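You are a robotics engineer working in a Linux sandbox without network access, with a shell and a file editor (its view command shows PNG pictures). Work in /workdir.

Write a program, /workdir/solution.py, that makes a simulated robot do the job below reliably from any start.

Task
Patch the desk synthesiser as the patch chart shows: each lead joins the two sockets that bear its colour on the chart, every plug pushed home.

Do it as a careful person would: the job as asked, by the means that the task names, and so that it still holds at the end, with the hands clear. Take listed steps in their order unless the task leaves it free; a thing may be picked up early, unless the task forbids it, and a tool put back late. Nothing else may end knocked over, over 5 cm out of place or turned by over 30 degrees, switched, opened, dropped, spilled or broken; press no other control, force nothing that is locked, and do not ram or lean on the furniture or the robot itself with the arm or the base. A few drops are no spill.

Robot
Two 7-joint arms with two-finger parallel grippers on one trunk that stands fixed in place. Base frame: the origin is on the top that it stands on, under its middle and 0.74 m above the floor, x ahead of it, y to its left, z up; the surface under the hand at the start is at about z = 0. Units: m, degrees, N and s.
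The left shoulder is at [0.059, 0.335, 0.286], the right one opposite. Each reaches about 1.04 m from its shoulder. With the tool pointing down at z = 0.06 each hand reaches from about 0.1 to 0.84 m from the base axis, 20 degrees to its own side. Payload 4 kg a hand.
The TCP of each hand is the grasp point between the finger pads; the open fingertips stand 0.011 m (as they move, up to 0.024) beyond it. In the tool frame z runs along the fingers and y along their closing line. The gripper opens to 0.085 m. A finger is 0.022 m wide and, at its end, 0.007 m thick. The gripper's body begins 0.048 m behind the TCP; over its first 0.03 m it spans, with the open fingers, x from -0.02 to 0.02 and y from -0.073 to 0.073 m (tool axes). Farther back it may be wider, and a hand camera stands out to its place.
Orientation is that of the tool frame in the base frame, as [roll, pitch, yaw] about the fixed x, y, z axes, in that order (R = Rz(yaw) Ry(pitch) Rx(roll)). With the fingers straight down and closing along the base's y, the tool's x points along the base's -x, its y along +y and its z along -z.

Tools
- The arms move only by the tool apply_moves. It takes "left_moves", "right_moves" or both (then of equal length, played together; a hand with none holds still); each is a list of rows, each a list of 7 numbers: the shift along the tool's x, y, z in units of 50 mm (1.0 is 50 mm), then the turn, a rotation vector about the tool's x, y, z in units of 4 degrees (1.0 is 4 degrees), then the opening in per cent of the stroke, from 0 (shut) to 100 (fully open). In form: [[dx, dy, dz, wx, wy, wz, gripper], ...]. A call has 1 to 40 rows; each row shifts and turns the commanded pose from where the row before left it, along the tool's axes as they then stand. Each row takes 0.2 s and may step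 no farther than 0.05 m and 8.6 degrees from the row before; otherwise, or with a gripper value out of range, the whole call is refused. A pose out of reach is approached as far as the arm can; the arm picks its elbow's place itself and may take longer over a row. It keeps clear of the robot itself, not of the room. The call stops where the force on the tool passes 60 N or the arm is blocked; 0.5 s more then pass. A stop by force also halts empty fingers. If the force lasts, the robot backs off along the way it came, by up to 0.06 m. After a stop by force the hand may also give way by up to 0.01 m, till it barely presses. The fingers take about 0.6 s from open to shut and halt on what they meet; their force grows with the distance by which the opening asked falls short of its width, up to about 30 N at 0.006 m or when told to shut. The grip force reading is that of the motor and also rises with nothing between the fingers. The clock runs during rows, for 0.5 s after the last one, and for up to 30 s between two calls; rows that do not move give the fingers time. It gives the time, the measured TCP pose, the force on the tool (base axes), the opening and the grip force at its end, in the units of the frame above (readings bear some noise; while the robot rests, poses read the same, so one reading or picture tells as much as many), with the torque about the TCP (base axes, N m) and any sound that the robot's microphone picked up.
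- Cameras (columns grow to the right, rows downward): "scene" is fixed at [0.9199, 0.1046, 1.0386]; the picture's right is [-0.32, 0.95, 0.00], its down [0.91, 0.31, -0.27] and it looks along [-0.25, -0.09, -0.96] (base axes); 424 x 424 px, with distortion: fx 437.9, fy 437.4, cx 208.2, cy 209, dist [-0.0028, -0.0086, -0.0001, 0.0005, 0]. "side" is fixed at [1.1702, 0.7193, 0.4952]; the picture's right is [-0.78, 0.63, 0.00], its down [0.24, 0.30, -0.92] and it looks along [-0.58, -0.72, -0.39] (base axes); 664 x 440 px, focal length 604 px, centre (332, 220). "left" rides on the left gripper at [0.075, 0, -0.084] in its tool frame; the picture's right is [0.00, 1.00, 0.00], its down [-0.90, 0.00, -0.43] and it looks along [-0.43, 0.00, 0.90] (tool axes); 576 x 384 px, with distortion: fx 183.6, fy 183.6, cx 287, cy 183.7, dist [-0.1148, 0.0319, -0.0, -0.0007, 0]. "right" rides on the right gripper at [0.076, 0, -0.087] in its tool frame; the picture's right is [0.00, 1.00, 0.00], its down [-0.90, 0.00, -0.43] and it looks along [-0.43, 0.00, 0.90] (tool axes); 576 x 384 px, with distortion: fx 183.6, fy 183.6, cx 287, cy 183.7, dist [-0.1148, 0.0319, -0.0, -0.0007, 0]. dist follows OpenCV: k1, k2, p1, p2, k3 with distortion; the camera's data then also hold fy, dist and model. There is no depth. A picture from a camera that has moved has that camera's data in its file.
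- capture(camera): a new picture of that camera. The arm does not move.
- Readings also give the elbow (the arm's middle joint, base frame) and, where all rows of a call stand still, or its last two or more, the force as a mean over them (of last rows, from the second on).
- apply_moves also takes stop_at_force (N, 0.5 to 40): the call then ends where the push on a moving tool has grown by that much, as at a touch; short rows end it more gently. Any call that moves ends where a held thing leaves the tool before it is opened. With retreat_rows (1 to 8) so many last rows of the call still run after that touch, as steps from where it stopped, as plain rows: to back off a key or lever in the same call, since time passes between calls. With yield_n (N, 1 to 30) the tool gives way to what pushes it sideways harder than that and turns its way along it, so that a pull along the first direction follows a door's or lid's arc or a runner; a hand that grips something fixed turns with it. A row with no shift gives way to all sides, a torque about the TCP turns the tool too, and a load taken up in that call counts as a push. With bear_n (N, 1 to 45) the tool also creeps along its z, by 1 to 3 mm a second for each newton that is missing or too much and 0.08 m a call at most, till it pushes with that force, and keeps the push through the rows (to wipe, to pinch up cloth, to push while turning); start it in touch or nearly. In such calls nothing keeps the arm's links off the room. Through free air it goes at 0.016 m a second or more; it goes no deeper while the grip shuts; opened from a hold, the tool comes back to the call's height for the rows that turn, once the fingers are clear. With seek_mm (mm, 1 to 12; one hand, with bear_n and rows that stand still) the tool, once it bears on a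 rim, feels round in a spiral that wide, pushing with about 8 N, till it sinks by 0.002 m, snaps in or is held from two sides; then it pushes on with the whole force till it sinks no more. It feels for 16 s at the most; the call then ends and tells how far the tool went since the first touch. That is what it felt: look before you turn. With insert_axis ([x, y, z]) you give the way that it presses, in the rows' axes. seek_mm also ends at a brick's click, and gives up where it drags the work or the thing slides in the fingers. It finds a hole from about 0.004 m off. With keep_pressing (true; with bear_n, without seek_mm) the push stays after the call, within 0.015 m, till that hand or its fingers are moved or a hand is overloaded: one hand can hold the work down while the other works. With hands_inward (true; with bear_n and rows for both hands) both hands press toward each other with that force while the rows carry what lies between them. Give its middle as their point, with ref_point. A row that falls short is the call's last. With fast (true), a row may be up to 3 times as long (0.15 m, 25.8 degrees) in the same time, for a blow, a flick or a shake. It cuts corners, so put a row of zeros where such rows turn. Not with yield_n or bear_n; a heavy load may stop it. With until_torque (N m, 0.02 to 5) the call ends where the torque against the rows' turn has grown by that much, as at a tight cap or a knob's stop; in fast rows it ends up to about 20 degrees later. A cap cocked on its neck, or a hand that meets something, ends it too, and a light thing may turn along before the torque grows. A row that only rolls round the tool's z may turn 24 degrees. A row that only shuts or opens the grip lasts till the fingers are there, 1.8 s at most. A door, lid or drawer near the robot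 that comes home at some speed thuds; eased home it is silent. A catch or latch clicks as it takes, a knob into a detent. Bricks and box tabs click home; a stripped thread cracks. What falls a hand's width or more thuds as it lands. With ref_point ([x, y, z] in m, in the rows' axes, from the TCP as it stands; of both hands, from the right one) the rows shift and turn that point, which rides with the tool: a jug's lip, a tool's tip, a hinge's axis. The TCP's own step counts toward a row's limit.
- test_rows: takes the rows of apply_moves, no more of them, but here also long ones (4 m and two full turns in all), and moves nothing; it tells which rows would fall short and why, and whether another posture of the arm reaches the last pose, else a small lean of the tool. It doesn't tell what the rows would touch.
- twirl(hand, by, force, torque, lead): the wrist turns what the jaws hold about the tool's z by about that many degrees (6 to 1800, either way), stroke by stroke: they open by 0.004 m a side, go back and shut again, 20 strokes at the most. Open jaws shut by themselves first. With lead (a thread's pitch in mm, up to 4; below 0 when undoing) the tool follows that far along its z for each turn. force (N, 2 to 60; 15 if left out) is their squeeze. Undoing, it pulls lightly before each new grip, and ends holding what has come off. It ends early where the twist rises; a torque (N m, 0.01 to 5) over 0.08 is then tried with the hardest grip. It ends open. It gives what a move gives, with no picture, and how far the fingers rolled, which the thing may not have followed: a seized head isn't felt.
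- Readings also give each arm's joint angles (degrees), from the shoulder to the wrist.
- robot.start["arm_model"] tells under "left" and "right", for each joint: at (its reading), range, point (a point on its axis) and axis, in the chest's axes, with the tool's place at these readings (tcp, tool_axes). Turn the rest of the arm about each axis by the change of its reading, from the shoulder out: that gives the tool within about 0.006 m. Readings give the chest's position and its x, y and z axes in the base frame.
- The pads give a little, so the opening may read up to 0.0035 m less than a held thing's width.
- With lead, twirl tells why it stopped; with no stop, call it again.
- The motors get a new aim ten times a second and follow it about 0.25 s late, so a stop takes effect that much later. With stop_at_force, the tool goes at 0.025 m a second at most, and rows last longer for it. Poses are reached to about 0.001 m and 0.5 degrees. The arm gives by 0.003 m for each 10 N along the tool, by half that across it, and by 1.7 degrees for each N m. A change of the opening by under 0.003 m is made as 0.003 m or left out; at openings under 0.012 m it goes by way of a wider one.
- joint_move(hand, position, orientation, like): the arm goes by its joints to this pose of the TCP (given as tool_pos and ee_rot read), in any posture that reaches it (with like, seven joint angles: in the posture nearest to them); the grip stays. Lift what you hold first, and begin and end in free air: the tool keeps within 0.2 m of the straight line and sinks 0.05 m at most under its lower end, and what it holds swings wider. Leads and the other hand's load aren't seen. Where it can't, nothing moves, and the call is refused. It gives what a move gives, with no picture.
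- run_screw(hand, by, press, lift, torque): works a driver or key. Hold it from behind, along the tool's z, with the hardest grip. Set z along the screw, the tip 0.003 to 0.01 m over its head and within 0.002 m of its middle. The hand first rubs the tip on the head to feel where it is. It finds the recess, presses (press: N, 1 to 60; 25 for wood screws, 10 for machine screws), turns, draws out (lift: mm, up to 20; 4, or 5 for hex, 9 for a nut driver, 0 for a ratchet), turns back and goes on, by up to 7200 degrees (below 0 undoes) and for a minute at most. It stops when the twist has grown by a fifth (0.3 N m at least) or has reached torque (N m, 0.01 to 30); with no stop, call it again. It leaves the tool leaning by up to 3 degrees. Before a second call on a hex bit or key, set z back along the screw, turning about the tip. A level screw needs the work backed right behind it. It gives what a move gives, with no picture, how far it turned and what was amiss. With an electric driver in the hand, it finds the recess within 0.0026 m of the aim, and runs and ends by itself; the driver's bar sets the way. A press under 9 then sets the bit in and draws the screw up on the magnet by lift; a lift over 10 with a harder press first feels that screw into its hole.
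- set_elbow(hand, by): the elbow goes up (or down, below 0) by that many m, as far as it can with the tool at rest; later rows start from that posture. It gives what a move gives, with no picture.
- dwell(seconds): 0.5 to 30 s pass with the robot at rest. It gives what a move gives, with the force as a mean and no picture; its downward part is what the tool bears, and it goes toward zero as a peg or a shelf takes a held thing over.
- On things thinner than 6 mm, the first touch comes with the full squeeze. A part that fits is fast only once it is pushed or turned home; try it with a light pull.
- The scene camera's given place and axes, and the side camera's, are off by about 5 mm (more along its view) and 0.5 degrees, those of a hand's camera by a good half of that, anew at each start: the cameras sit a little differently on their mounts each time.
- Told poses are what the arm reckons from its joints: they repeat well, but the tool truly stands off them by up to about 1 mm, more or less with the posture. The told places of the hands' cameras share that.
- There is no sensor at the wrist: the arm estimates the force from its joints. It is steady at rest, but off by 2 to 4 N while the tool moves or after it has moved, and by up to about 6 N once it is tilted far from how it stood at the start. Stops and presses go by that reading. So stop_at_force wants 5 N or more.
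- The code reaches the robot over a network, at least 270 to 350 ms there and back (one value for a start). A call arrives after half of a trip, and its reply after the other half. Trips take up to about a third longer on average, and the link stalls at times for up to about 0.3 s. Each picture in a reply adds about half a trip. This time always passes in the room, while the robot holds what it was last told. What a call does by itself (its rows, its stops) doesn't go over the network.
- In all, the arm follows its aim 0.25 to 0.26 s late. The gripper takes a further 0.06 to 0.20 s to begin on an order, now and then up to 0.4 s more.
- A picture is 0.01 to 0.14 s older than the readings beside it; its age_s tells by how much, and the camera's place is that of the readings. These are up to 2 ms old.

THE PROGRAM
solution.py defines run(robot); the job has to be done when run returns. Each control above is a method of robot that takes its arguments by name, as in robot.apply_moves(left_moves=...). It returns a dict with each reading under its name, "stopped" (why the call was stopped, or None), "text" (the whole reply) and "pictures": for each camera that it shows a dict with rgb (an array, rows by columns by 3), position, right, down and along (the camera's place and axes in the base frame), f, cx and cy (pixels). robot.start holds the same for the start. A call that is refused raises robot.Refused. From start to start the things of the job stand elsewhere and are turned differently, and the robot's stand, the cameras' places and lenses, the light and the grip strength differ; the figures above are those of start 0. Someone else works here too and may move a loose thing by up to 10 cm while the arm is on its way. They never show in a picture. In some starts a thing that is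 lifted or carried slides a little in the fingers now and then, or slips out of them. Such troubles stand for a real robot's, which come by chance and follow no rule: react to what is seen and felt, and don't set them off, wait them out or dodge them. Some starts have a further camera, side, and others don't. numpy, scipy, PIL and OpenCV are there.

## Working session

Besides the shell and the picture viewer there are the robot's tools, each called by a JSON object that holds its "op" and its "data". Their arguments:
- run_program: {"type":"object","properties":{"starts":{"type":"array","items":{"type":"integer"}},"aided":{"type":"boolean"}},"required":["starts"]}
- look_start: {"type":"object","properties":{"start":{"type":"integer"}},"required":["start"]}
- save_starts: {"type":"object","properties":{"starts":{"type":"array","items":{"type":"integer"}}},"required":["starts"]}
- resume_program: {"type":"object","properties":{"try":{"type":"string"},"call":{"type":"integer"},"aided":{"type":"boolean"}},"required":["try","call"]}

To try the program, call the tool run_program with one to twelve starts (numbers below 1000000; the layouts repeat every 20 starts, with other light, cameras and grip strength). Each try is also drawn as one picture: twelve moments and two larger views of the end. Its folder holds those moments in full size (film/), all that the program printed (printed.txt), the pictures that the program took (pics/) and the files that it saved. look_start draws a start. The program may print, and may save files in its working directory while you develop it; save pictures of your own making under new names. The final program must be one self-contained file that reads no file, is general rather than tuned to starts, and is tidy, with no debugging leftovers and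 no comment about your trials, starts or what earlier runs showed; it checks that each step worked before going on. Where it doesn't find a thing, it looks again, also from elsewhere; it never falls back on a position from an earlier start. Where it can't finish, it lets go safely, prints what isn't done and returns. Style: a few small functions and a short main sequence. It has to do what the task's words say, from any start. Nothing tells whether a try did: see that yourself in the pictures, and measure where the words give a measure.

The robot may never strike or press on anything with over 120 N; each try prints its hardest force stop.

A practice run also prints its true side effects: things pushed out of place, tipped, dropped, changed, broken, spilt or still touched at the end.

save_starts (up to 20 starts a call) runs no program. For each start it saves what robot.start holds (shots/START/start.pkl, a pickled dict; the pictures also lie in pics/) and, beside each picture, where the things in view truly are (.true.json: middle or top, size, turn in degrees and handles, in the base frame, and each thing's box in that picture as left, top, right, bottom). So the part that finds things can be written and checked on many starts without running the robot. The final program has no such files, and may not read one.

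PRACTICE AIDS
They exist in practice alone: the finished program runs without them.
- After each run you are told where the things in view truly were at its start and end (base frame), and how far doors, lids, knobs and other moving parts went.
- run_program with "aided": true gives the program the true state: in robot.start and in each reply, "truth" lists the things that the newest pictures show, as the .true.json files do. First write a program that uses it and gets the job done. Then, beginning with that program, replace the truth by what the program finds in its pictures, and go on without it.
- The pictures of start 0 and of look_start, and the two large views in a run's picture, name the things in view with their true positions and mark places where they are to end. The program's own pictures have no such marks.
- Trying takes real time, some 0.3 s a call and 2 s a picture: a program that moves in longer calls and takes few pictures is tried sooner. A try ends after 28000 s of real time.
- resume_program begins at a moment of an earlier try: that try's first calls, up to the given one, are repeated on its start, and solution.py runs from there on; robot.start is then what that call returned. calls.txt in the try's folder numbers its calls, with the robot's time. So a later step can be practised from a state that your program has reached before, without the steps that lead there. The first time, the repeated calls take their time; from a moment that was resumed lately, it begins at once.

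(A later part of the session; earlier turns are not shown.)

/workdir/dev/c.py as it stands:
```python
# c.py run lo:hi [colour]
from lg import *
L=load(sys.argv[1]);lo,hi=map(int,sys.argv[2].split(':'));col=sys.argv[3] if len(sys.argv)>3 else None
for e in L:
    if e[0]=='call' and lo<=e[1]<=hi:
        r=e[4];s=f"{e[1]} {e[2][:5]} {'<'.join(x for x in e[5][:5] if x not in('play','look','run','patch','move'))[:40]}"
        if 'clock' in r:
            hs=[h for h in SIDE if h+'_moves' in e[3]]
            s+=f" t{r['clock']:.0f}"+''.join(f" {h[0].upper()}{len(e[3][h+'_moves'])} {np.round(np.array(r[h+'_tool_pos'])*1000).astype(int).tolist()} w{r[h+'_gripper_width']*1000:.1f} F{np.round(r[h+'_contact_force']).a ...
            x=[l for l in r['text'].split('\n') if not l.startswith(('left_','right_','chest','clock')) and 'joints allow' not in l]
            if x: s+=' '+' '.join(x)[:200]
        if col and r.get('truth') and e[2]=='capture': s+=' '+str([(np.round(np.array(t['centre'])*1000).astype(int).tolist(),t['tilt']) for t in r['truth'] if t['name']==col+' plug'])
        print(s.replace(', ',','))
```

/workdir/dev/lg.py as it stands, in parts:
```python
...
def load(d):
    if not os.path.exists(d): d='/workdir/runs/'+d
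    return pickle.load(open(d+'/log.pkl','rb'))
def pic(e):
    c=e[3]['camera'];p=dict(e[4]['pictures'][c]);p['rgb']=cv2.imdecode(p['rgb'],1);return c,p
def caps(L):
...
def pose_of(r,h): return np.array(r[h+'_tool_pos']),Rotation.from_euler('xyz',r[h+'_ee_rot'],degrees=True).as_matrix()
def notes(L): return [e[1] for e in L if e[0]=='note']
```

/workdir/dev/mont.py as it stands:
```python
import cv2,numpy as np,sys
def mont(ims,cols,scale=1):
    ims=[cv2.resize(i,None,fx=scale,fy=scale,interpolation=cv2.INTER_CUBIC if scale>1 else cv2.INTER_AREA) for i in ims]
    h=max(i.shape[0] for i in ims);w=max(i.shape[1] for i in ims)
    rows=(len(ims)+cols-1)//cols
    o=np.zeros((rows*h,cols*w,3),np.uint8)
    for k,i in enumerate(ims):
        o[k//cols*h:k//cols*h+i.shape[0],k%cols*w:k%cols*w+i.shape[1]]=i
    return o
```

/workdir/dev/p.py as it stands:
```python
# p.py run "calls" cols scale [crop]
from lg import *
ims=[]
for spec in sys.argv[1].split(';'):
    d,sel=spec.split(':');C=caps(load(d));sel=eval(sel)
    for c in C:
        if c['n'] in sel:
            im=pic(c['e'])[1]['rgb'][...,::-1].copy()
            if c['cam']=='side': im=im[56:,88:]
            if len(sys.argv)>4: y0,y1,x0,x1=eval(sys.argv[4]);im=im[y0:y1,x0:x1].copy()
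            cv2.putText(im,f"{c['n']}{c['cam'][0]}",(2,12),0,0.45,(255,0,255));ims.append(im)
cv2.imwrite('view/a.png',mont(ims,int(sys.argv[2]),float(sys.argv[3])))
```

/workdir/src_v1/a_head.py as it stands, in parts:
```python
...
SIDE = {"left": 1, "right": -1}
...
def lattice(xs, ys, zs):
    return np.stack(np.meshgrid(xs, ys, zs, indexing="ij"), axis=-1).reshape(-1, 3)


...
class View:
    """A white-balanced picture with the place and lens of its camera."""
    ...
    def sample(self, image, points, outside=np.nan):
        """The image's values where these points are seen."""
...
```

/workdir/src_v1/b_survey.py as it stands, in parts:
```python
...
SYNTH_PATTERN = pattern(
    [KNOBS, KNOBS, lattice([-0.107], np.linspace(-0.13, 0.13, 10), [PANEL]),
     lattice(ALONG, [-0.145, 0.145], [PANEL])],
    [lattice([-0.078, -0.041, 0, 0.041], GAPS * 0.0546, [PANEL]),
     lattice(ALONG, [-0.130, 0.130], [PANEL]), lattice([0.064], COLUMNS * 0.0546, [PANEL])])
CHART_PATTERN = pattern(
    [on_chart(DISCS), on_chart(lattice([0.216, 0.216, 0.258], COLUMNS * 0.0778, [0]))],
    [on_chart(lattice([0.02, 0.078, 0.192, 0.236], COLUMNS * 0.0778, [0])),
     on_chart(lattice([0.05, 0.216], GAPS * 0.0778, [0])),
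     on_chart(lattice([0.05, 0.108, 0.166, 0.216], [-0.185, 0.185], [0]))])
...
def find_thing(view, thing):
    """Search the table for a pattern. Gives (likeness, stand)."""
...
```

```bash
cd /workdir && cat > dev/w2.py <<'EOF'
from lg import *
L=load(sys.argv[1]);lo,hi=map(int,sys.argv[2].split(':'));last=None;p0=None
for e in L:
    if e[0]=='call' and 'clock' in e[4] and e[2]=='apply_moves':
        if lo<=e[1]<=hi:
            h=[h for h in SIDE if h+'_moves' in e[3]][0];p,R=pose_of(e[4],h);q,Rq=pose_of(last,h)
            rows=np.array(e[3][h+'_moves']);cmd=Rq@rows[:,:3].sum(0)*50
            if p0 is None: p0=p
            print(e[1],e[5][1],len(rows),'cmd',cmd.round(1),'did',((p-q)*1000).round(1),'at',((p-p0)*1000).round(1),'rot cmd',(rows[:,3:6].sum(0)*4).round(2),'did',Rotation.from_matrix(Rq.T@R).as_rotvec(degrees=True).round(2),np.round(e[4][h+'_contact_force']))
        last=e[4]
EOF
python3 dev/w2.py 018_start5 104:133;python3 dev/w2.py 018_start4 78:100
```

```text
104 move 4 cmd [ 0.7  0.5 -2.8] did [ 0.2  1.3 -2.6] at [0. 0. 0.] rot cmd [-1.19 -0.03  0.14] did [-0.86 -0.2   0.14] [ 0. -1.  2.]
105 move 4 cmd [ 0.5 -0.8 -0.2] did [ 0.4 -0.4 -0.5] at [ 0.4 -0.4 -0.5] rot cmd [-0.33  0.18  0.  ] did [-0.6   0.2   0.01] [-1. -2.  0.]
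106 move 4 cmd [ 0.1 -0.4  0.3] did [0.  0.  0.1] at [ 0.4 -0.4 -0.4] rot cmd [ 0.27 -0.02 -0.  ] did [0. 0. 0.] [-1. -2.  0.]
107 nudge 4 cmd [-0.  0. -6.] did [ 0.   0.  -0.5] at [ 0.4 -0.4 -0.9] rot cmd [0. 0. 0.] did [-0.07 -0.3  -0.08] [-2. -3.  7.]
108 nudge 2 cmd [ 0. -0.  6.] did [-0.2 -0.3  1.8] at [ 0.2 -0.7  0.9] rot cmd [0. 0. 0.] did [0.   0.3  0.01] [-0. -1.  0.]
109 move 4 cmd [-0.4 -1.  -1.1] did [-0.4 -1.3 -2.3] at [-0.2 -2.  -1.4] rot cmd [ 0.34 -0.02  0.07] did [ 0.67 -0.1   0.07] [ 1. -1. -2.]
110 move 4 cmd [0.  0.3 1.2] did [0.4 1.  2.3] at [ 0.2 -1.   0.9] rot cmd [-0.33  0.08  0.  ] did [-0.24  0.19  0.35] [ 0. -0.  0.]
111 move 4 cmd [-0.4 -0.7 -1.1] did [-0.5 -1.3 -2.1] at [-0.3 -2.3 -1.2] rot cmd [-0.09 -0.11 -0.35] did [-0.05 -0.18 -0.63] [-1. -2.  1.]
112 nudge 4 cmd [-0.  0. -6.] did [ 0.   0.2 -3. ] at [-0.3 -2.1 -4.2] rot cmd [0. 0. 0.] did [-0.07 -0.1  -0.07] [ 1. -3.  3.]
113 nudge 2 cmd [0. 0. 6.] did [0.3 0.  3.6] at [ 0.  -2.1 -0.6] rot cmd [0. 0. 0.] did [0.1 0.1 0. ] [ 1. -3.  1.]
114 move 4 cmd [1.2 2.3 0.4] did [0.8 2.  0.1] at [ 0.8 -0.1 -0.5] rot cmd [-0.07  0.07  0.35] did [-0.34  0.19  0.35] [-1. -2.  2.]
115 move 4 cmd [0.5 0.3 0.3] did [ 0.1 -0.1  0.7] at [ 0.9 -0.2  0.2] rot cmd [ 0.27 -0.12 -0.  ] did [0. 0. 0.] [-0. -3.  1.]
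116 move 4 cmd [ 0.4  0.4 -0.4] did [0.1 1.2 0. ] at [1.  1.  0.2] rot cmd [ 0.27 -0.12 -0.  ] did [ 0.67 -0.2   0.06] [-0. -2.  0.]
117 nudge 4 cmd [-0.  0. -6.] did [ 0.1 -0.3 -0.9] at [ 1.1  0.7 -0.7] rot cmd [0. 0. 0.] did [-0.14 -0.4  -0.15] [-2. -3.  6.]
118 nudge 2 cmd [0. 0. 6.] did [ 0.  -0.2  0.4] at [ 1.1  0.5 -0.3] rot cmd [0. 0. 0.] did [0.14 0.4  0.15] [-1. -3.  0.]
119 move 4 cmd [ 0.4 -2.   0.1] did [ 0.  -1.7  0.7] at [ 1.1 -1.2  0.4] rot cmd [-0.41  0.08 -0.07] did [-0.77  0.2  -0.06] [-1. -4.  1.]
120 move 4 cmd [ 0.4 -0.3 -0.6] did [ 1.4 -0.6 -0.9] at [ 2.5 -1.8 -0.5] rot cmd [ 0.37 -0.12 -0.  ] did [ 0.7  -0.2  -0.01] [-2. -2.  0.]
121 move 4 cmd [-1.   0.3  0.3] did [-1.4  0.3 -0.2] at [ 1.1 -1.5 -0.7] rot cmd [-0.33  0.08  0.  ] did [0. 0. 0.] [ 1. -2.  0.]
122 nudge 4 cmd [ 0.  0. -6.] did [-0.2 -0.1 -0.6] at [ 0.9 -1.6 -1.3] rot cmd [0. 0. 0.] did [-0.34 -0.4  -0.15] [-1. -2.  6.]
123 nudge 2 cmd [0. 0. 6.] did [ 0.  -0.3  1.3] at [ 0.9 -1.9  0. ] rot cmd [0. 0. 0.] did [-0.13  0.3   0.08] [ 0. -2.  0.]
124 move 4 cmd [-1.3  1.9 -0.2] did [-1.2  1.9  0. ] at [-0.3  0.   0. ] rot cmd [0.14 0.18 0.07] did [0. 0. 0.] [ 0. -2.  0.]
125 nudge 4 cmd [ 0. -0. -6.] did [ 0.2 -0.2 -0.8] at [-0.1 -0.2 -0.8] rot cmd [0. 0. 0.] did [-0.1  0.  -0. ] [-1. -3.  7.]
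126 nudge 2 cmd [-0. -0.  6.] did [-1.4  0.5  0.4] at [-1.5  0.3 -0.4] rot cmd [0. 0. 0.] did [0.07 0.4  0.08] [-2. -2. -1.]
127 move 4 cmd [ 0.6 -3.   0.2] did [ 1.7 -3.   0.6] at [ 0.2 -2.7  0.2] rot cmd [ 0.17 -0.22 -0.01] did [ 0.  -0.1 -0. ] [-1. -1. -1.]
128 move 4 cmd [-1.1  0.  -0.4] did [-1.5  0.5 -0.3] at [-1.3 -2.2 -0.1] rot cmd [ 0.17 -0.12 -0.  ] did [ 0.7 -0.2 -0. ] [ 0. -1. -0.]
129 move 4 cmd [ 0.4 -0.5 -0.1] did [ 0.1 -1.2 -0.2] at [-1.2 -3.4 -0.3] rot cmd [-0.53  0.08  0.  ] did [-0.78 -0.21  0.2 ] [ 1. -1.  0.]
130 nudge 4 cmd [-0. -0. -6.] did [ 1.2  0.8 -4. ] at [ 0.  -2.6 -4.3] rot cmd [0. 0. 0.] did [ 0.03 -0.4  -0.08] [ 2. -0.  2.]
131 nudge 2 cmd [-0. -0.  6.] did [-1.5 -0.7  3.1] at [-1.5 -3.3 -1.2] rot cmd [0. 0. 0.] did [-0.03  0.4   0.08] [ 0. -2. -0.]
132 move 4 cmd [3.5 4.5 1. ] did [3.6 4.6 2.7] at [2.1 1.3 1.5] rot cmd [ 0.25  0.28 -0.2 ] did [ 0.18  0.41 -0.2 ] [-1. -2. -1.]
133 nudge 4 cmd [ 0. -0. -6.] did [ 0.3 -0.2 -2.2] at [ 2.4  1.1 -0.7] rot cmd [0. 0. 0.] did [ 0.03 -0.3  -0.08] [ 0. -4.  6.]
78 move 4 cmd [-0.2  0.3 -1.2] did [-0.1 -0.3 -0.9] at [0. 0. 0.] rot cmd [0.99 0.13 0.37] did [0.93 0.11 0.37] [1. 1. 1.]
79 move 4 cmd [-0.1  0.6 -0.3] did [ 0.   0.2 -0.1] at [ 0.   0.2 -0.1] rot cmd [ 0.06  0.01 -0.  ] did [0.33 0.01 0.38] [1. 1. 1.]
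80 move 4 cmd [-0.1  0.4 -0.2] did [0.  0.8 0.1] at [0. 1. 0.] rot cmd [-0.27  0.   -0.38] did [-0.26 -0.01 -0.3 ] [0. 0. 1.]
81 nudge 4 cmd [-0. -0. -6.] did [ 0.1  0.  -1.7] at [ 0.1  1.  -1.7] rot cmd [0. 0. 0.] did [ 0.1  -0.51 -0.21] [-0.  1. 10.]
82 nudge 2 cmd [-0. -0.  6.] did [-0.2 -0.1  1.6] at [-0.1  0.9 -0.1] rot cmd [0. 0. 0.] did [-0.1   0.51  0.21] [ 0.  1. -1.]
83 move 4 cmd [-1.2 -0.4 -0.2] did [-1.3 -0.6  0. ] at [-1.4  0.3 -0.1] rot cmd [-0.    0.01 -0.08] did [0. 0. 0.] [-1. -0. -0.]
84 nudge 4 cmd [-0. -0. -6.] did [ 0.8  0.  -1.1] at [-0.6  0.3 -1.2] rot cmd [0. 0. 0.] did [ 0.27 -0.32 -0.59] [ 1.  1. 10.]
85 nudge 2 cmd [-0. -0.  6.] did [-0.8  0.1  0.9] at [-1.4  0.4 -0.3] rot cmd [0. 0. 0.] did [-0.1   0.61  0.2 ] [ 2. -0. -2.]
86 move 4 cmd [ 2.5  0.2 -0. ] did [ 2.5 -0.4  0.1] at [ 1.1  0.  -0.2] rot cmd [-0.17 -0.27  0.31] did [-0.34 -0.19  0.31] [ 1. -0. -1.]
87 move 4 cmd [-0.   0.6 -0.1] did [0.3 1.2 0. ] at [ 1.4  1.2 -0.2] rot cmd [ 0.16 -0.09  0.  ] did [0. 0. 0.] [ 0. -0.  1.]
88 move 4 cmd [-0.3 -0.6 -0.1] did [-0.6 -1.4 -0.2] at [ 0.8 -0.2 -0.4] rot cmd [ 0.16 -0.09  0.  ] did [ 0.2  -0.5   0.02] [ 1. -0. -0.]
89 nudge 4 cmd [ 0.  0. -6.] did [ 0.8  0.2 -1.1] at [ 1.6  0.  -1.5] rot cmd [0. 0. 0.] did [ 0.33 -0.4  -0.06] [2. 2. 9.]
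90 nudge 2 cmd [0. 0. 6.] did [-1.1  0.3  1.1] at [ 0.5  0.3 -0.4] rot cmd [0. 0. 0.] did [-0.03  0.61  0.27] [2. 0. 1.]
91 move 4 cmd [-0.5 -0.9  0.1] did [ 0.1 -1.1  0.2] at [ 0.6 -0.8 -0.2] rot cmd [-0.34  0.21 -0.23] did [-0.33 -0.11 -0.37] [ 2.  0. -0.]
92 move 4 cmd [-0.6  0.2 -0.1] did [-1.1  0.2  0.1] at [-0.5 -0.6 -0.1] rot cmd [-0.01  0.32  0.14] did [-0.13  0.5   0.06] [2. 1. 0.]
93 move 4 cmd [ 0.5 -0.  -0.2] did [ 1.1 -0.3 -0.5] at [ 0.6 -0.9 -0.6] rot cmd [ 0.13 -0.18  0.08] did [0. 0. 0.] [1. 0. 1.]
94 nudge 4 cmd [ 0. -0. -6.] did [ 0.7  0.3 -1. ] at [ 1.3 -0.6 -1.6] rot cmd [0. 0. 0.] did [ 0.1  -0.51 -0.21] [ 1.  1. 12.]
95 nudge 2 cmd [-0. -0.  6.] did [-1.2  0.3  0.1] at [ 0.1 -0.3 -1.5] rot cmd [0. 0. 0.] did [-0.1   0.51  0.21] [2. 0. 2.]
96 move 4 cmd [-0.3  2.1  1.2] did [-0.1  1.4  1.6] at [0.  1.1 0.1] rot cmd [ 0.13 -0.18  0.08] did [0.33 0.01 0.38] [ 1.  0. -0.]
97 move 4 cmd [-0.2  0.7 -0.4] did [-0.3  1.  -0.6] at [-0.3  2.1 -0.5] rot cmd [-0.2  -0.2  -0.29] did [-0.2  -0.52 -0.43] [2. 1. 0.]
98 move 4 cmd [ 0.1 -0.3  0.2] did [ 0.1 -0.2  0.2] at [-0.2  1.9 -0.3] rot cmd [-0.01  0.32  0.14] did [-0.03  0.5   0.06] [0. 1. 2.]
99 nudge 4 cmd [-0. -0. -6.] did [ 0.4 -0.6 -1.2] at [ 0.2  1.3 -1.5] rot cmd [0. 0. 0.] did [-0.03 -0.41 -0.14] [-3.  3.  9.]
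100 nudge 2 cmd [-0.  0.  6.] did [-0.3 -0.1  0.8] at [-0.1  1.2 -0.7] rot cmd [0. 0. 0.] did [-0.07  0.41  0.14] [-2.  1. -0.]
```

```bash
cd /workdir && ls runs/018_start2 runs/018_start2/film; cat runs/018_start2/printed.txt | head; python3 - <<'EOF'
import sys;sys.path.insert(0,'dev')
from lg import *
L=load('018_start2')
print(L[0][1].get('truth'))
for d in sorted(glob.glob('runs/01[0-8]*')):
    try: L=load(d)
    except Exception as e: continue
    tb=[n for n in notes(L) if 'Traceback' in n]
    seen={}
    for e in L:
        r=e[1] if e[0]=='start' else e[4] if e[0]=='call' else {}
        for t in r.get('truth') or []:
            if 'plug' not in t['name']: seen.setdefault(t['name'],[]).append(t.get('centre') or t.get('top'))
    print(d,{k:np.round(np.ptp(v,axis=0).max(),3) for k,v in seen.items() if np.ptp(v,axis=0).max()>0.002},tb[0].strip().split('\n')[-1][-60:] if tb else '')
EOF
```

```text
runs/018_start2:
calls.txt
film
film.png
log.pkl
pics
printed.txt
solution.py

runs/018_start2/film:
00_0s.png
01_6s.png
02_19s.png
03_33s.png
04_44s.png
05_57s.png
06_73s.png
07_84s.png
08_95s.png
09_112s.png
10_127s.png
11_136s.png
 from the {hand} hand")
<run_path>.Trouble: the plug slipped from the left hand

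[{'name': 'red patch lead', 'centre': [0.482, -0.243, 0.002], 'corners': [[0.509, -0.288, 0.002], [0.493, -0.175, 0.005], [0.45, -0.181, 0.005], [0.476, -0.293, 0.002]], 'top_z': 0.005}, {'name': 'red plug', 'centre': [0.49, -0.152, 0.005], 'size': [0.01, 0.01, 0.05], 'yaw': -163.0, 'tilt': 90, 'foot_top_z': [0.0, 0.01]}, {'name': 'red plug', 'centre': [0.446, -0.159, 0.005], 'size': [0.01, 0.01, 0.05], 'yaw': -170.0, 'tilt': 90, 'foot_top_z': [0.0, 0.01]}, {'name': 'yellow patch lead', 'centre': [0.679, 0.243, 0.002], 'corners': [[0.706, 0.179, 0.005], [0.691, 0.297, 0.002], [0.659, 0.292, 0.002], [0.662, 0.175, 0.005]], 'top_z': 0.005}, {'name': 'yellow plug', 'centre': [0.708, 0.156, 0.005], 'size': [0.01, 0.01, 0.05], 'yaw': -167.0, 'tilt': 90, 'foot_top_z': [0.0, 0.01]}, {'name': 'yellow plug', 'centre': [0.664, 0.152, 0.005], 'size': [0.01, 0.01, 0.05], 'yaw': -172.0, 'tilt': 90, 'foot_top_z': [0.0, 0.01]}, {'name': 'blue patch lead', 'centre': [0.568, -0.224, 0.002], 'corners': [[0.588, -0.273, 0.002], [0.584, -0.157, 0.005], [0.54, -0.162, 0.005], [0.555, -0.274, 0.002]], 'top_z': 0.005}, {'name': 'blue plug', 'centre': [0.581, -0.134, 0.005], 'size': [0.01, 0.01, 0.05], 'yaw': 1.0, 'tilt': 90, 'foot_top_z': [0.0, 0.01]}, {'name': 'blue plug', 'centre': [0.537, -0.139, 0.005], 'size': [0.01, 0.01, 0.05], 'yaw': -171.0, 'tilt': 90, 'foot_top_z': [0.0, 0.01]}, {'name': 'green patch lead', 'centre': [0.463, 0.377, 0.002], 'corners': [[0.484, 0.424, 0.002], [0.449, 0.425, 0.002], [0.436, 0.313, 0.005], [0.48, 0.31, 0.005]], 'top_z': 0.005}, {'name': 'green plug', 'centre': [0.479, 0.287, 0.005], 'size': [0.01, 0.01, 0.05], 'yaw': 179.0, 'tilt': 90, 'foot_top_z': [0.0, 0.01]}, {'name': 'green plug', 'centre': [0.435, 0.29, 0.005], 'size': [0.01, 0.01, 0.05], 'yaw': -101.0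, 'tilt': 90, 'foot_top_z': [0.0, 0.01]}, {'name': 'orange patch lead', 'centre': [0.652, -0.243, 0.002], 'corners': [[0.692, -0.186, 0.005], [0.65, -0.174, 0.005], [0.624, -0.288, 0.002], [0.652, -0.294, 0.002]], 'top_z': 0.005}, {'name': 'orange plug', 'centre': [0.698, -0.164, 0.005], 'size': [0.01, 0.01, 0.05], 'yaw': 167.0, 'tilt': 90, 'foot_top_z': [0.0, 0.01]}, {'name': 'orange plug', 'centre': [0.656, -0.152, 0.005], 'size': [0.01, 0.01, 0.05], 'yaw': 165.0, 'tilt': 90, 'foot_top_z': [0.0, 0.01]}, {'name': 'purple patch lead', 'centre': [0.53, 0.379, 0.002], 'corners': [[0.571, 0.323, 0.005], [0.53, 0.435, 0.002], [0.501, 0.423, 0.002], [0.529, 0.309, 0.005]], 'top_z': 0.005}]
runs/011_start0 {} _path>.Trouble: too few sockets show to calibrate the camera
runs/011_start1 {} 
runs/011_start12 {} _path>.Trouble: too few sockets show to calibrate the camera
runs/011_start15 {} 
runs/011_start16 {} 
runs/011_start17 {} 
runs/011_start19 {} 
runs/011_start2 {} 
runs/011_start6 {} 
runs/011_start8 {} 
runs/012_start0 {'purple patch lead': np.float64(0.232)} <run_path>.Trouble: the dangling plug was missed
runs/012_start3 {'purple patch lead': np.float64(0.307)} <run_path>.Trouble: the plug does not snap in
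runs/012_start4 {'purple patch lead': np.float64(0.298)} <run_path>.Trouble: the dangling plug was missed
runs/013_start3 {} 
runs/014_start0 {} <run_path>.Trouble: the plug does not snap in
runs/014_start3 {} <run_path>.Trouble: the dangling plug was missed
runs/014_start4 {} ng left the tool; the commanded pose is now the measured one
runs/015_start0 {'blue patch lead': np.float64(0.297)} 
runs/016_start3 {} 
runs/017_start0 {} <run_path>.Trouble: a hand did not get where it was sent
runs/018_start0 {'red patch lead': np.float64(0.332), 'blue patch lead': np.float64(0.332), 'green patch lead': np.float64(0.422), 'orange patch lead': np.float64(0.344), 'purple patch lead': np.float64(0.39)} <run_path>.Trouble: the pin does not find its socket
runs/018_start2 {'purple patch lead': np.float64(0.422)} <run_path>.Trouble: the plug slipped from the left hand
runs/018_start3 {'red patch lead': np.float64(0.363), 'orange patch lead': np.float64(0.364), 'purple patch lead': np.float64(0.389)} <run_path>.Trouble: the pin does not find its socket
runs/018_start4 {'purple patch lead': np.float64(0.369)} <run_path>.Trouble: the pin does not find its socket
runs/018_start5 {'purple patch lead': np.float64(0.455)} <run_path>.Trouble: the pin does not find its socket
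runs/018_start7 {'red patch lead': np.float64(0.339), 'green patch lead': np.float64(0.338), 'orange patch lead': np.float64(0.393), 'purple patch lead': np.float64(0.359)} <run_path>.Trouble: the dangling plug can't be seen
```

```bash
cd /workdir && python3 dev/c.py 018_start2 44:72 purple; python3 dev/p.py "018_start2:range(60,72)" 3 0.9
```

```text
44 captu pinch<pick_up<take_both []
45 apply pinch<pick_up<take_both t87 L4 [573,317,31] w25.5 F[-1,0,-1]
46 apply pinch<pick_up<take_both t88 L4 [573,318,25] w25.5 F[-1,-1,1]
47 apply grip<pinch<pick_up<take_both t90 L1 [572,317,24] w9.6 F[-1,-1,1]
48 apply pinch<pick_up<take_both t91 L4 [572,318,64] w9.6 F[2,0,-3]
49 apply pinch<pick_up<take_both t95 L13 [573,317,305] w9.6 F[-2,1,-2]
50 apply pinch<pick_up<take_both t100 L23 [499,319,420] w9.6 F[1,-1,-1]
51 apply hand_over<take_both t105 L17 [471,-5,410] w9.6 F[0,-2,-2]
52 apply find_dangling<take_dangling<hand_over t112 R32 [608,-131,280] w42.9 F[0,-1,-1]
53 captu find_dangling<take_dangling<hand_over<ta []
54 apply find_dangling<take_dangling<hand_over t114 R5 [505,-83,270] w42.9 F[0,-1,2]
55 captu find_dangling<take_dangling<hand_over<ta []
56 captu find_dangling<take_dangling<hand_over<ta []
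57 apply take_dangling<hand_over<take_both t118 R5 [513,-49,196] w42.9 F[1,0,-2]
58 captu take_dangling<hand_over<take_both []
59 apply take_dangling<hand_over<take_both t121 R5 [532,-26,196] w42.9 F[-1,-2,1]
60 captu take_dangling<hand_over<take_both []
61 apply grip<take_dangling<hand_over<take_both t123 R1 [532,-26,197] w9.6 F[-1,-1,0]
62 captu take_dangling<hand_over<take_both []
63 captu take_dangling<hand_over<take_both []
64 apply side_by_side<hand_over<take_both t127 L11 [549,36,230] w9.6 F[-2,-1,0] R11 [550,-95,230] w9.6 F[1,0,1]
65 captu hand_over<take_both []
66 apply side_by_side t131 L10 [570,219,230] w2.4 F[2,-2,1] R10 [569,89,228] w9.6 F[0,0,1]
67 apply inspect t132 L4 [621,239,202] w2.4 F[-1,-2,1] R4 [578,119,181] w9.6 F[-1,-2,2]
68 captu measure_hold<inspect []
69 captu measure_hold<inspect []
70 apply inspect t136 L5 [532,191,180] w2.4 F[1,1,0] R5 [588,72,202] w9.6 F[-1,-1,0]
```

View /workdir/view/a.png

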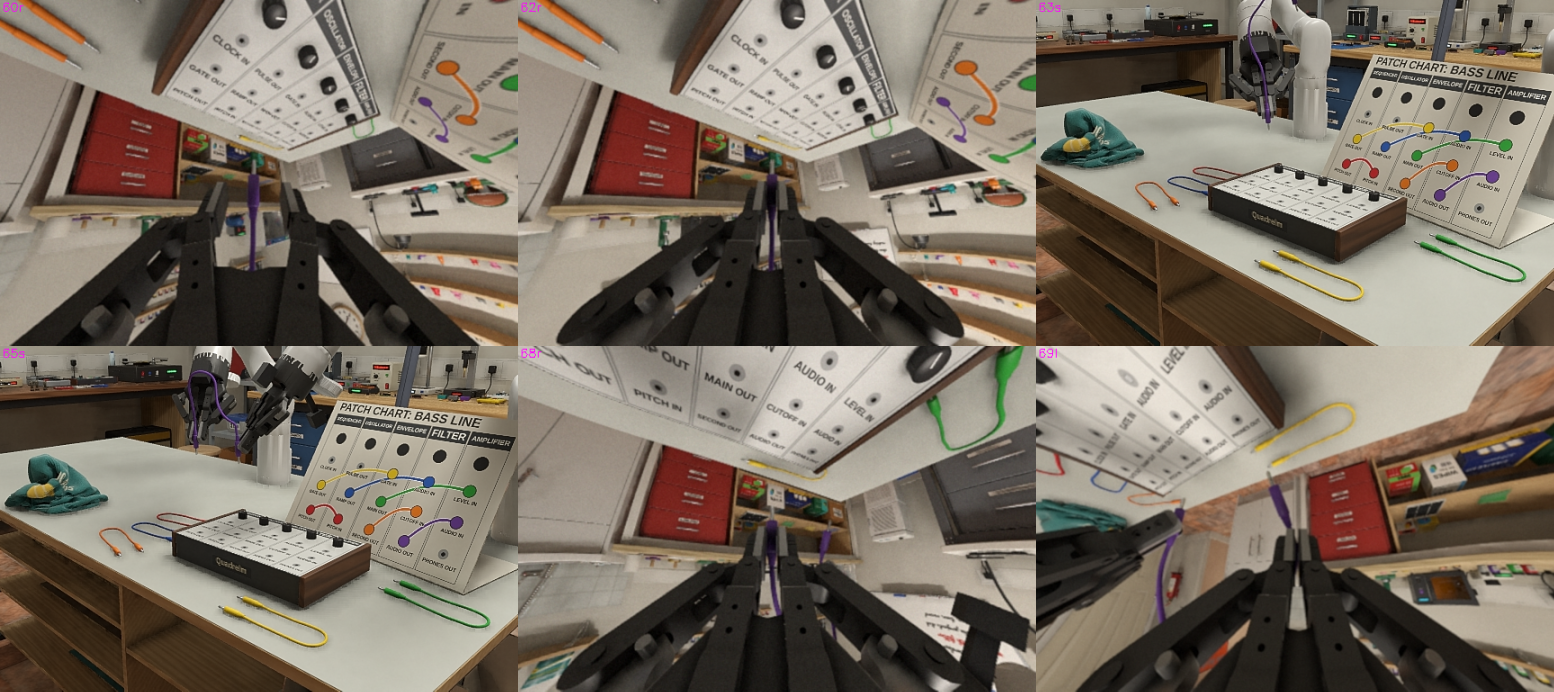

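```bash
cd /workdir && python3 dev/c.py 018_start7 376:400 green; python3 dev/p.py "018_start7:range(373,400)" 3 0.9
```

```text
376 apply travel<park<pick_up t646 R28 [479,-499,301] w25.3 F[0,2,1]
377 captu likely_places<pick_up<take_both [([421,235,5],90),([377,235,5],90)]
378 apply travel<look_down<pick_up t650 L9 [375,305,150] w25.3 F[1,3,-2]
379 apply travel<look_down<pick_up t651 L4 [375,306,120] w25.3 F[0,0,2]
380 captu look_down<pick_up<take_both [([421,235,5],90),([377,235,5],90)]
381 apply travel<pinch<pick_up t655 L10 [422,251,101] w25.3 F[0,0,-1]
382 apply travel<pinch<pick_up t657 L4 [420,251,58] w25.3 F[1,0,0]
383 captu pinch<pick_up<take_both [([421,235,5],90),([377,235,5],90)]
384 apply pinch<pick_up<take_both t659 L4 [421,254,32] w25.3 F[0,0,0]
385 apply pinch<pick_up<take_both t661 L4 [421,253,24] w25.3 F[0,0,0]
386 apply grip<pinch<pick_up<take_both t662 L1 [421,253,24] w9.7 F[-1,-1,0]
387 apply pinch<pick_up<take_both t664 L4 [421,253,63] w9.7 F[0,0,-3]
388 apply pinch<pick_up<take_both t667 L13 [420,254,305] w9.7 F[-1,-1,-4]
389 apply pinch<pick_up<take_both t672 L19 [500,253,420] w9.7 F[0,0,-2]
390 apply hand_over<take_both t676 L15 [471,-4,411] w9.7 F[0,1,0]
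391 apply find_dangling<take_dangling<hand_over t683 R32 [608,-131,279] w42.0 F[1,2,1]
392 captu find_dangling<take_dangling<hand_over<ta [([483,-8,387],20),([545,64,211],27)]
393 apply find_dangling<take_dangling<hand_over t686 R5 [506,-84,270] w42.0 F[0,4,-2]
394 captu find_dangling<take_dangling<hand_over<ta [([482,-8,387],20),([545,64,211],27)]
395 captu find_dangling<take_dangling<hand_over<ta [([483,-8,387],20),([545,64,211],27)]
396 apply find_dangling<take_dangling<hand_over t689 R4 [539,-152,230] w42.0 F[1,1,0]
397 captu find_dangling<take_dangling<hand_over<ta [([483,-8,387],20),([545,64,211],27)]
398 captu find_dangling<take_dangling<hand_over<ta [([483,-8,387],20),([545,64,211],27)]
```

View /workdir/view/a.png

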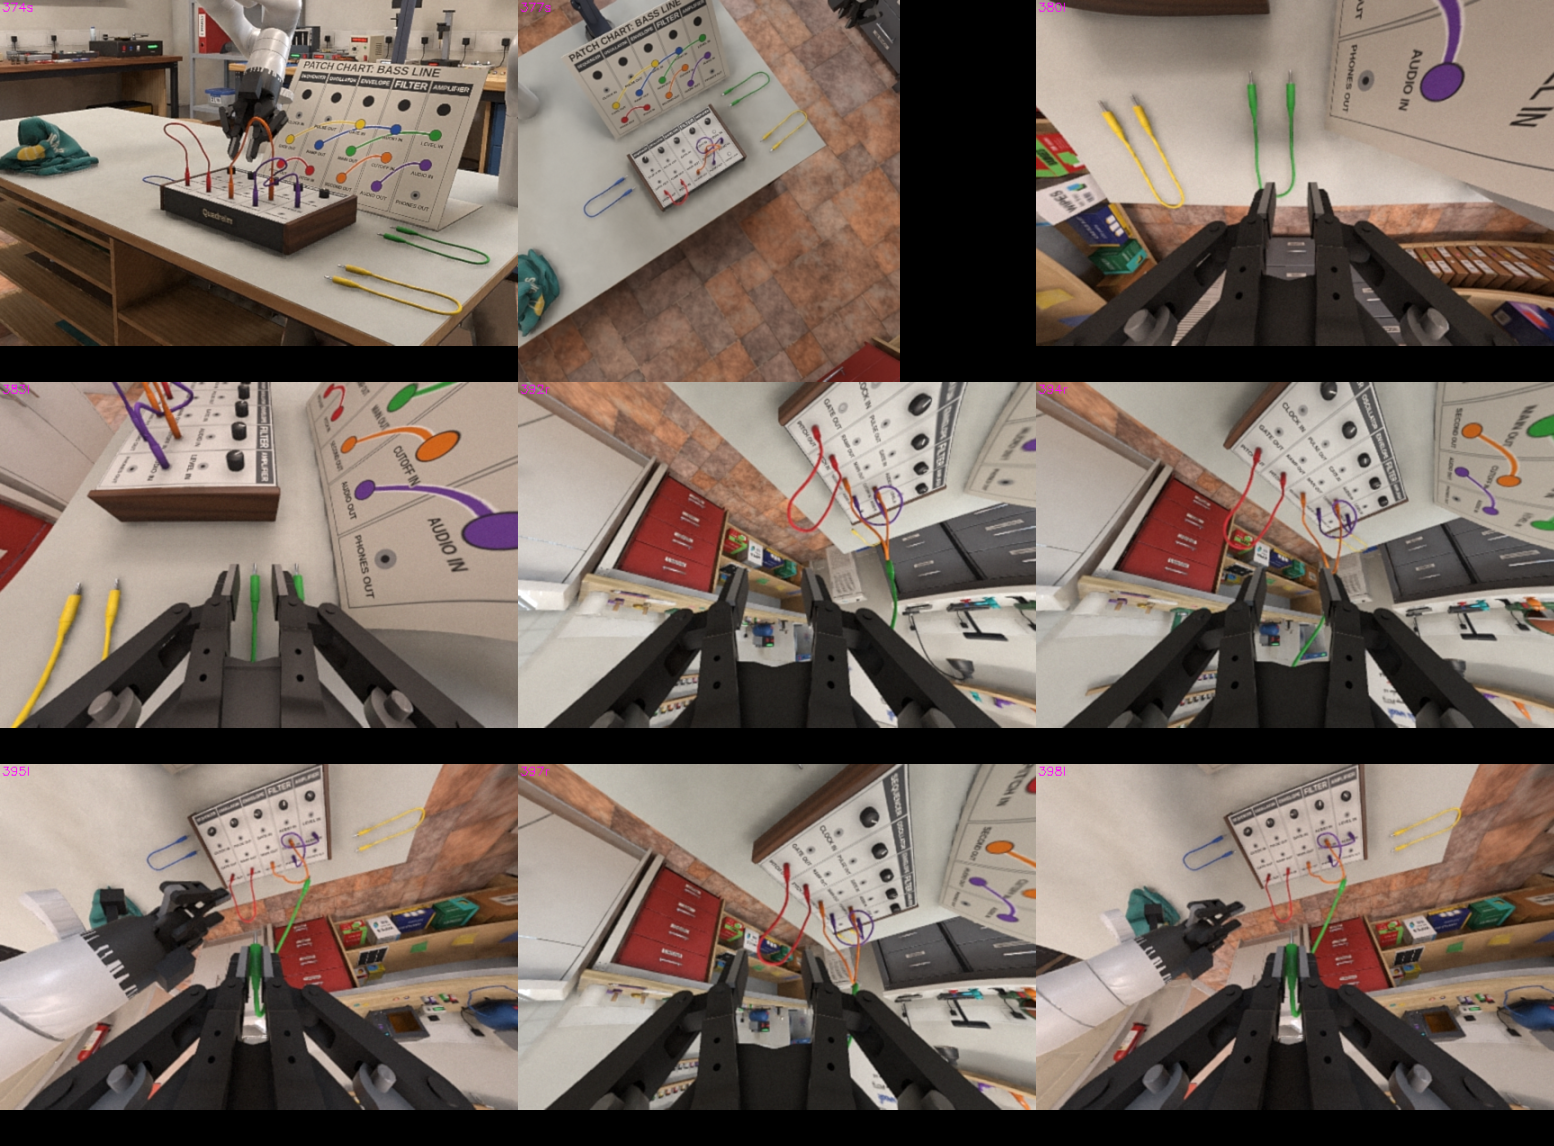

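```bash
cd /workdir && cat > dev/w3.py <<'EOF'
from lg import *
ims=[]
xs=np.arange(0.1,0.9,0.004);ys=np.arange(-0.6,0.65,0.004)
st={}
for s in range(20):
    S=pickle.load(open(f'shots/{s}/start.pkl','rb'));v=View('scene',S['pictures']['scene'])
    im=v.sample(S['pictures']['scene']['rgb'].astype(np.float32),lattice(xs,ys,[0]),0).reshape(len(xs),len(ys),3)[...,::-1].astype(np.uint8).copy()
    for y in (-0.3,0,0.3,0.5): cv2.line(im,(int((y+0.6)/0.004),0),(int((y+0.6)/0.004),300),(255,0,255),1)
    for x in (0.5,0.7): cv2.line(im,(0,int((x-0.1)/0.004)),(400,int((x-0.1)/0.004)),(255,0,255),1)
    cv2.putText(im,str(s),(2,14),0,0.5,(255,255,255));ims.append(im)
    st[s]=(find_thing(v,SYNTH_PATTERN)[1],find_thing(v,CHART_PATTERN)[1])
pickle.dump(st,open('dev/stands.pkl','wb'))
cv2.imwrite('view/a.png',mont(ims,5,1))
EOF
python3 dev/w3.py; cat dev/kin.py
```

```text
import numpy as np
from scipy.spatial.transform import Rotation as Rot
def rotv(a,t):
    K=np.array([[0,-a[2],a[1]],[a[2],0,-a[0]],[-a[1],a[0],0]]); return np.eye(3)+np.sin(t)*K+(1-np.cos(t))*K@K
class Kin:
    def __init__(s,start,h):
        m=start['arm_model'][h]; c=np.array(start['chest position'])
        s.q0=np.radians(m['at']); s.lim=np.radians(m['range']); s.P=np.array(m['point'])+c
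        s.A=np.array(m['axis']); s.A/=np.linalg.norm(s.A,axis=1)[:,None]; s.tcp=np.array(m['tcp'])+c; s.R=Rot.from_matrix(np.array(m['tool_axes']).T).as_matrix()
    def fk(s,q):
        R=np.eye(3);t=np.zeros(3);P=[];A=[]
        for i in range(7):
            P.append(R@s.P[i]+t);A.append(R@s.A[i])
            Q=rotv(s.A[i],q[i]-s.q0[i]); t=t+R@(s.P[i]-Q@s.P[i]); R=R@Q
        return R@s.tcp+t,R@s.R,np.array(P),np.array(A)
    def ik(s,p,R,q,q3=None):
        q=np.array(q,float)
        if q3 is not None:q[2]=q3
        for it in range(80):
            p0,R0,P,A=s.fk(q)
            e=np.r_[p-p0,0.3*Rot.from_matrix(R@R0.T).as_rotvec()]
            if np.linalg.norm(e)<2e-4:return q,True
            J=np.vstack([np.cross(A,p0-P).T,0.3*A.T])
            if q3 is not None:J[:,2]=0
            d=J.T@np.linalg.solve(J@J.T+1e-3*np.eye(6),e); q+=d*min(1,0.4/np.abs(d).max())
        return q,False
```

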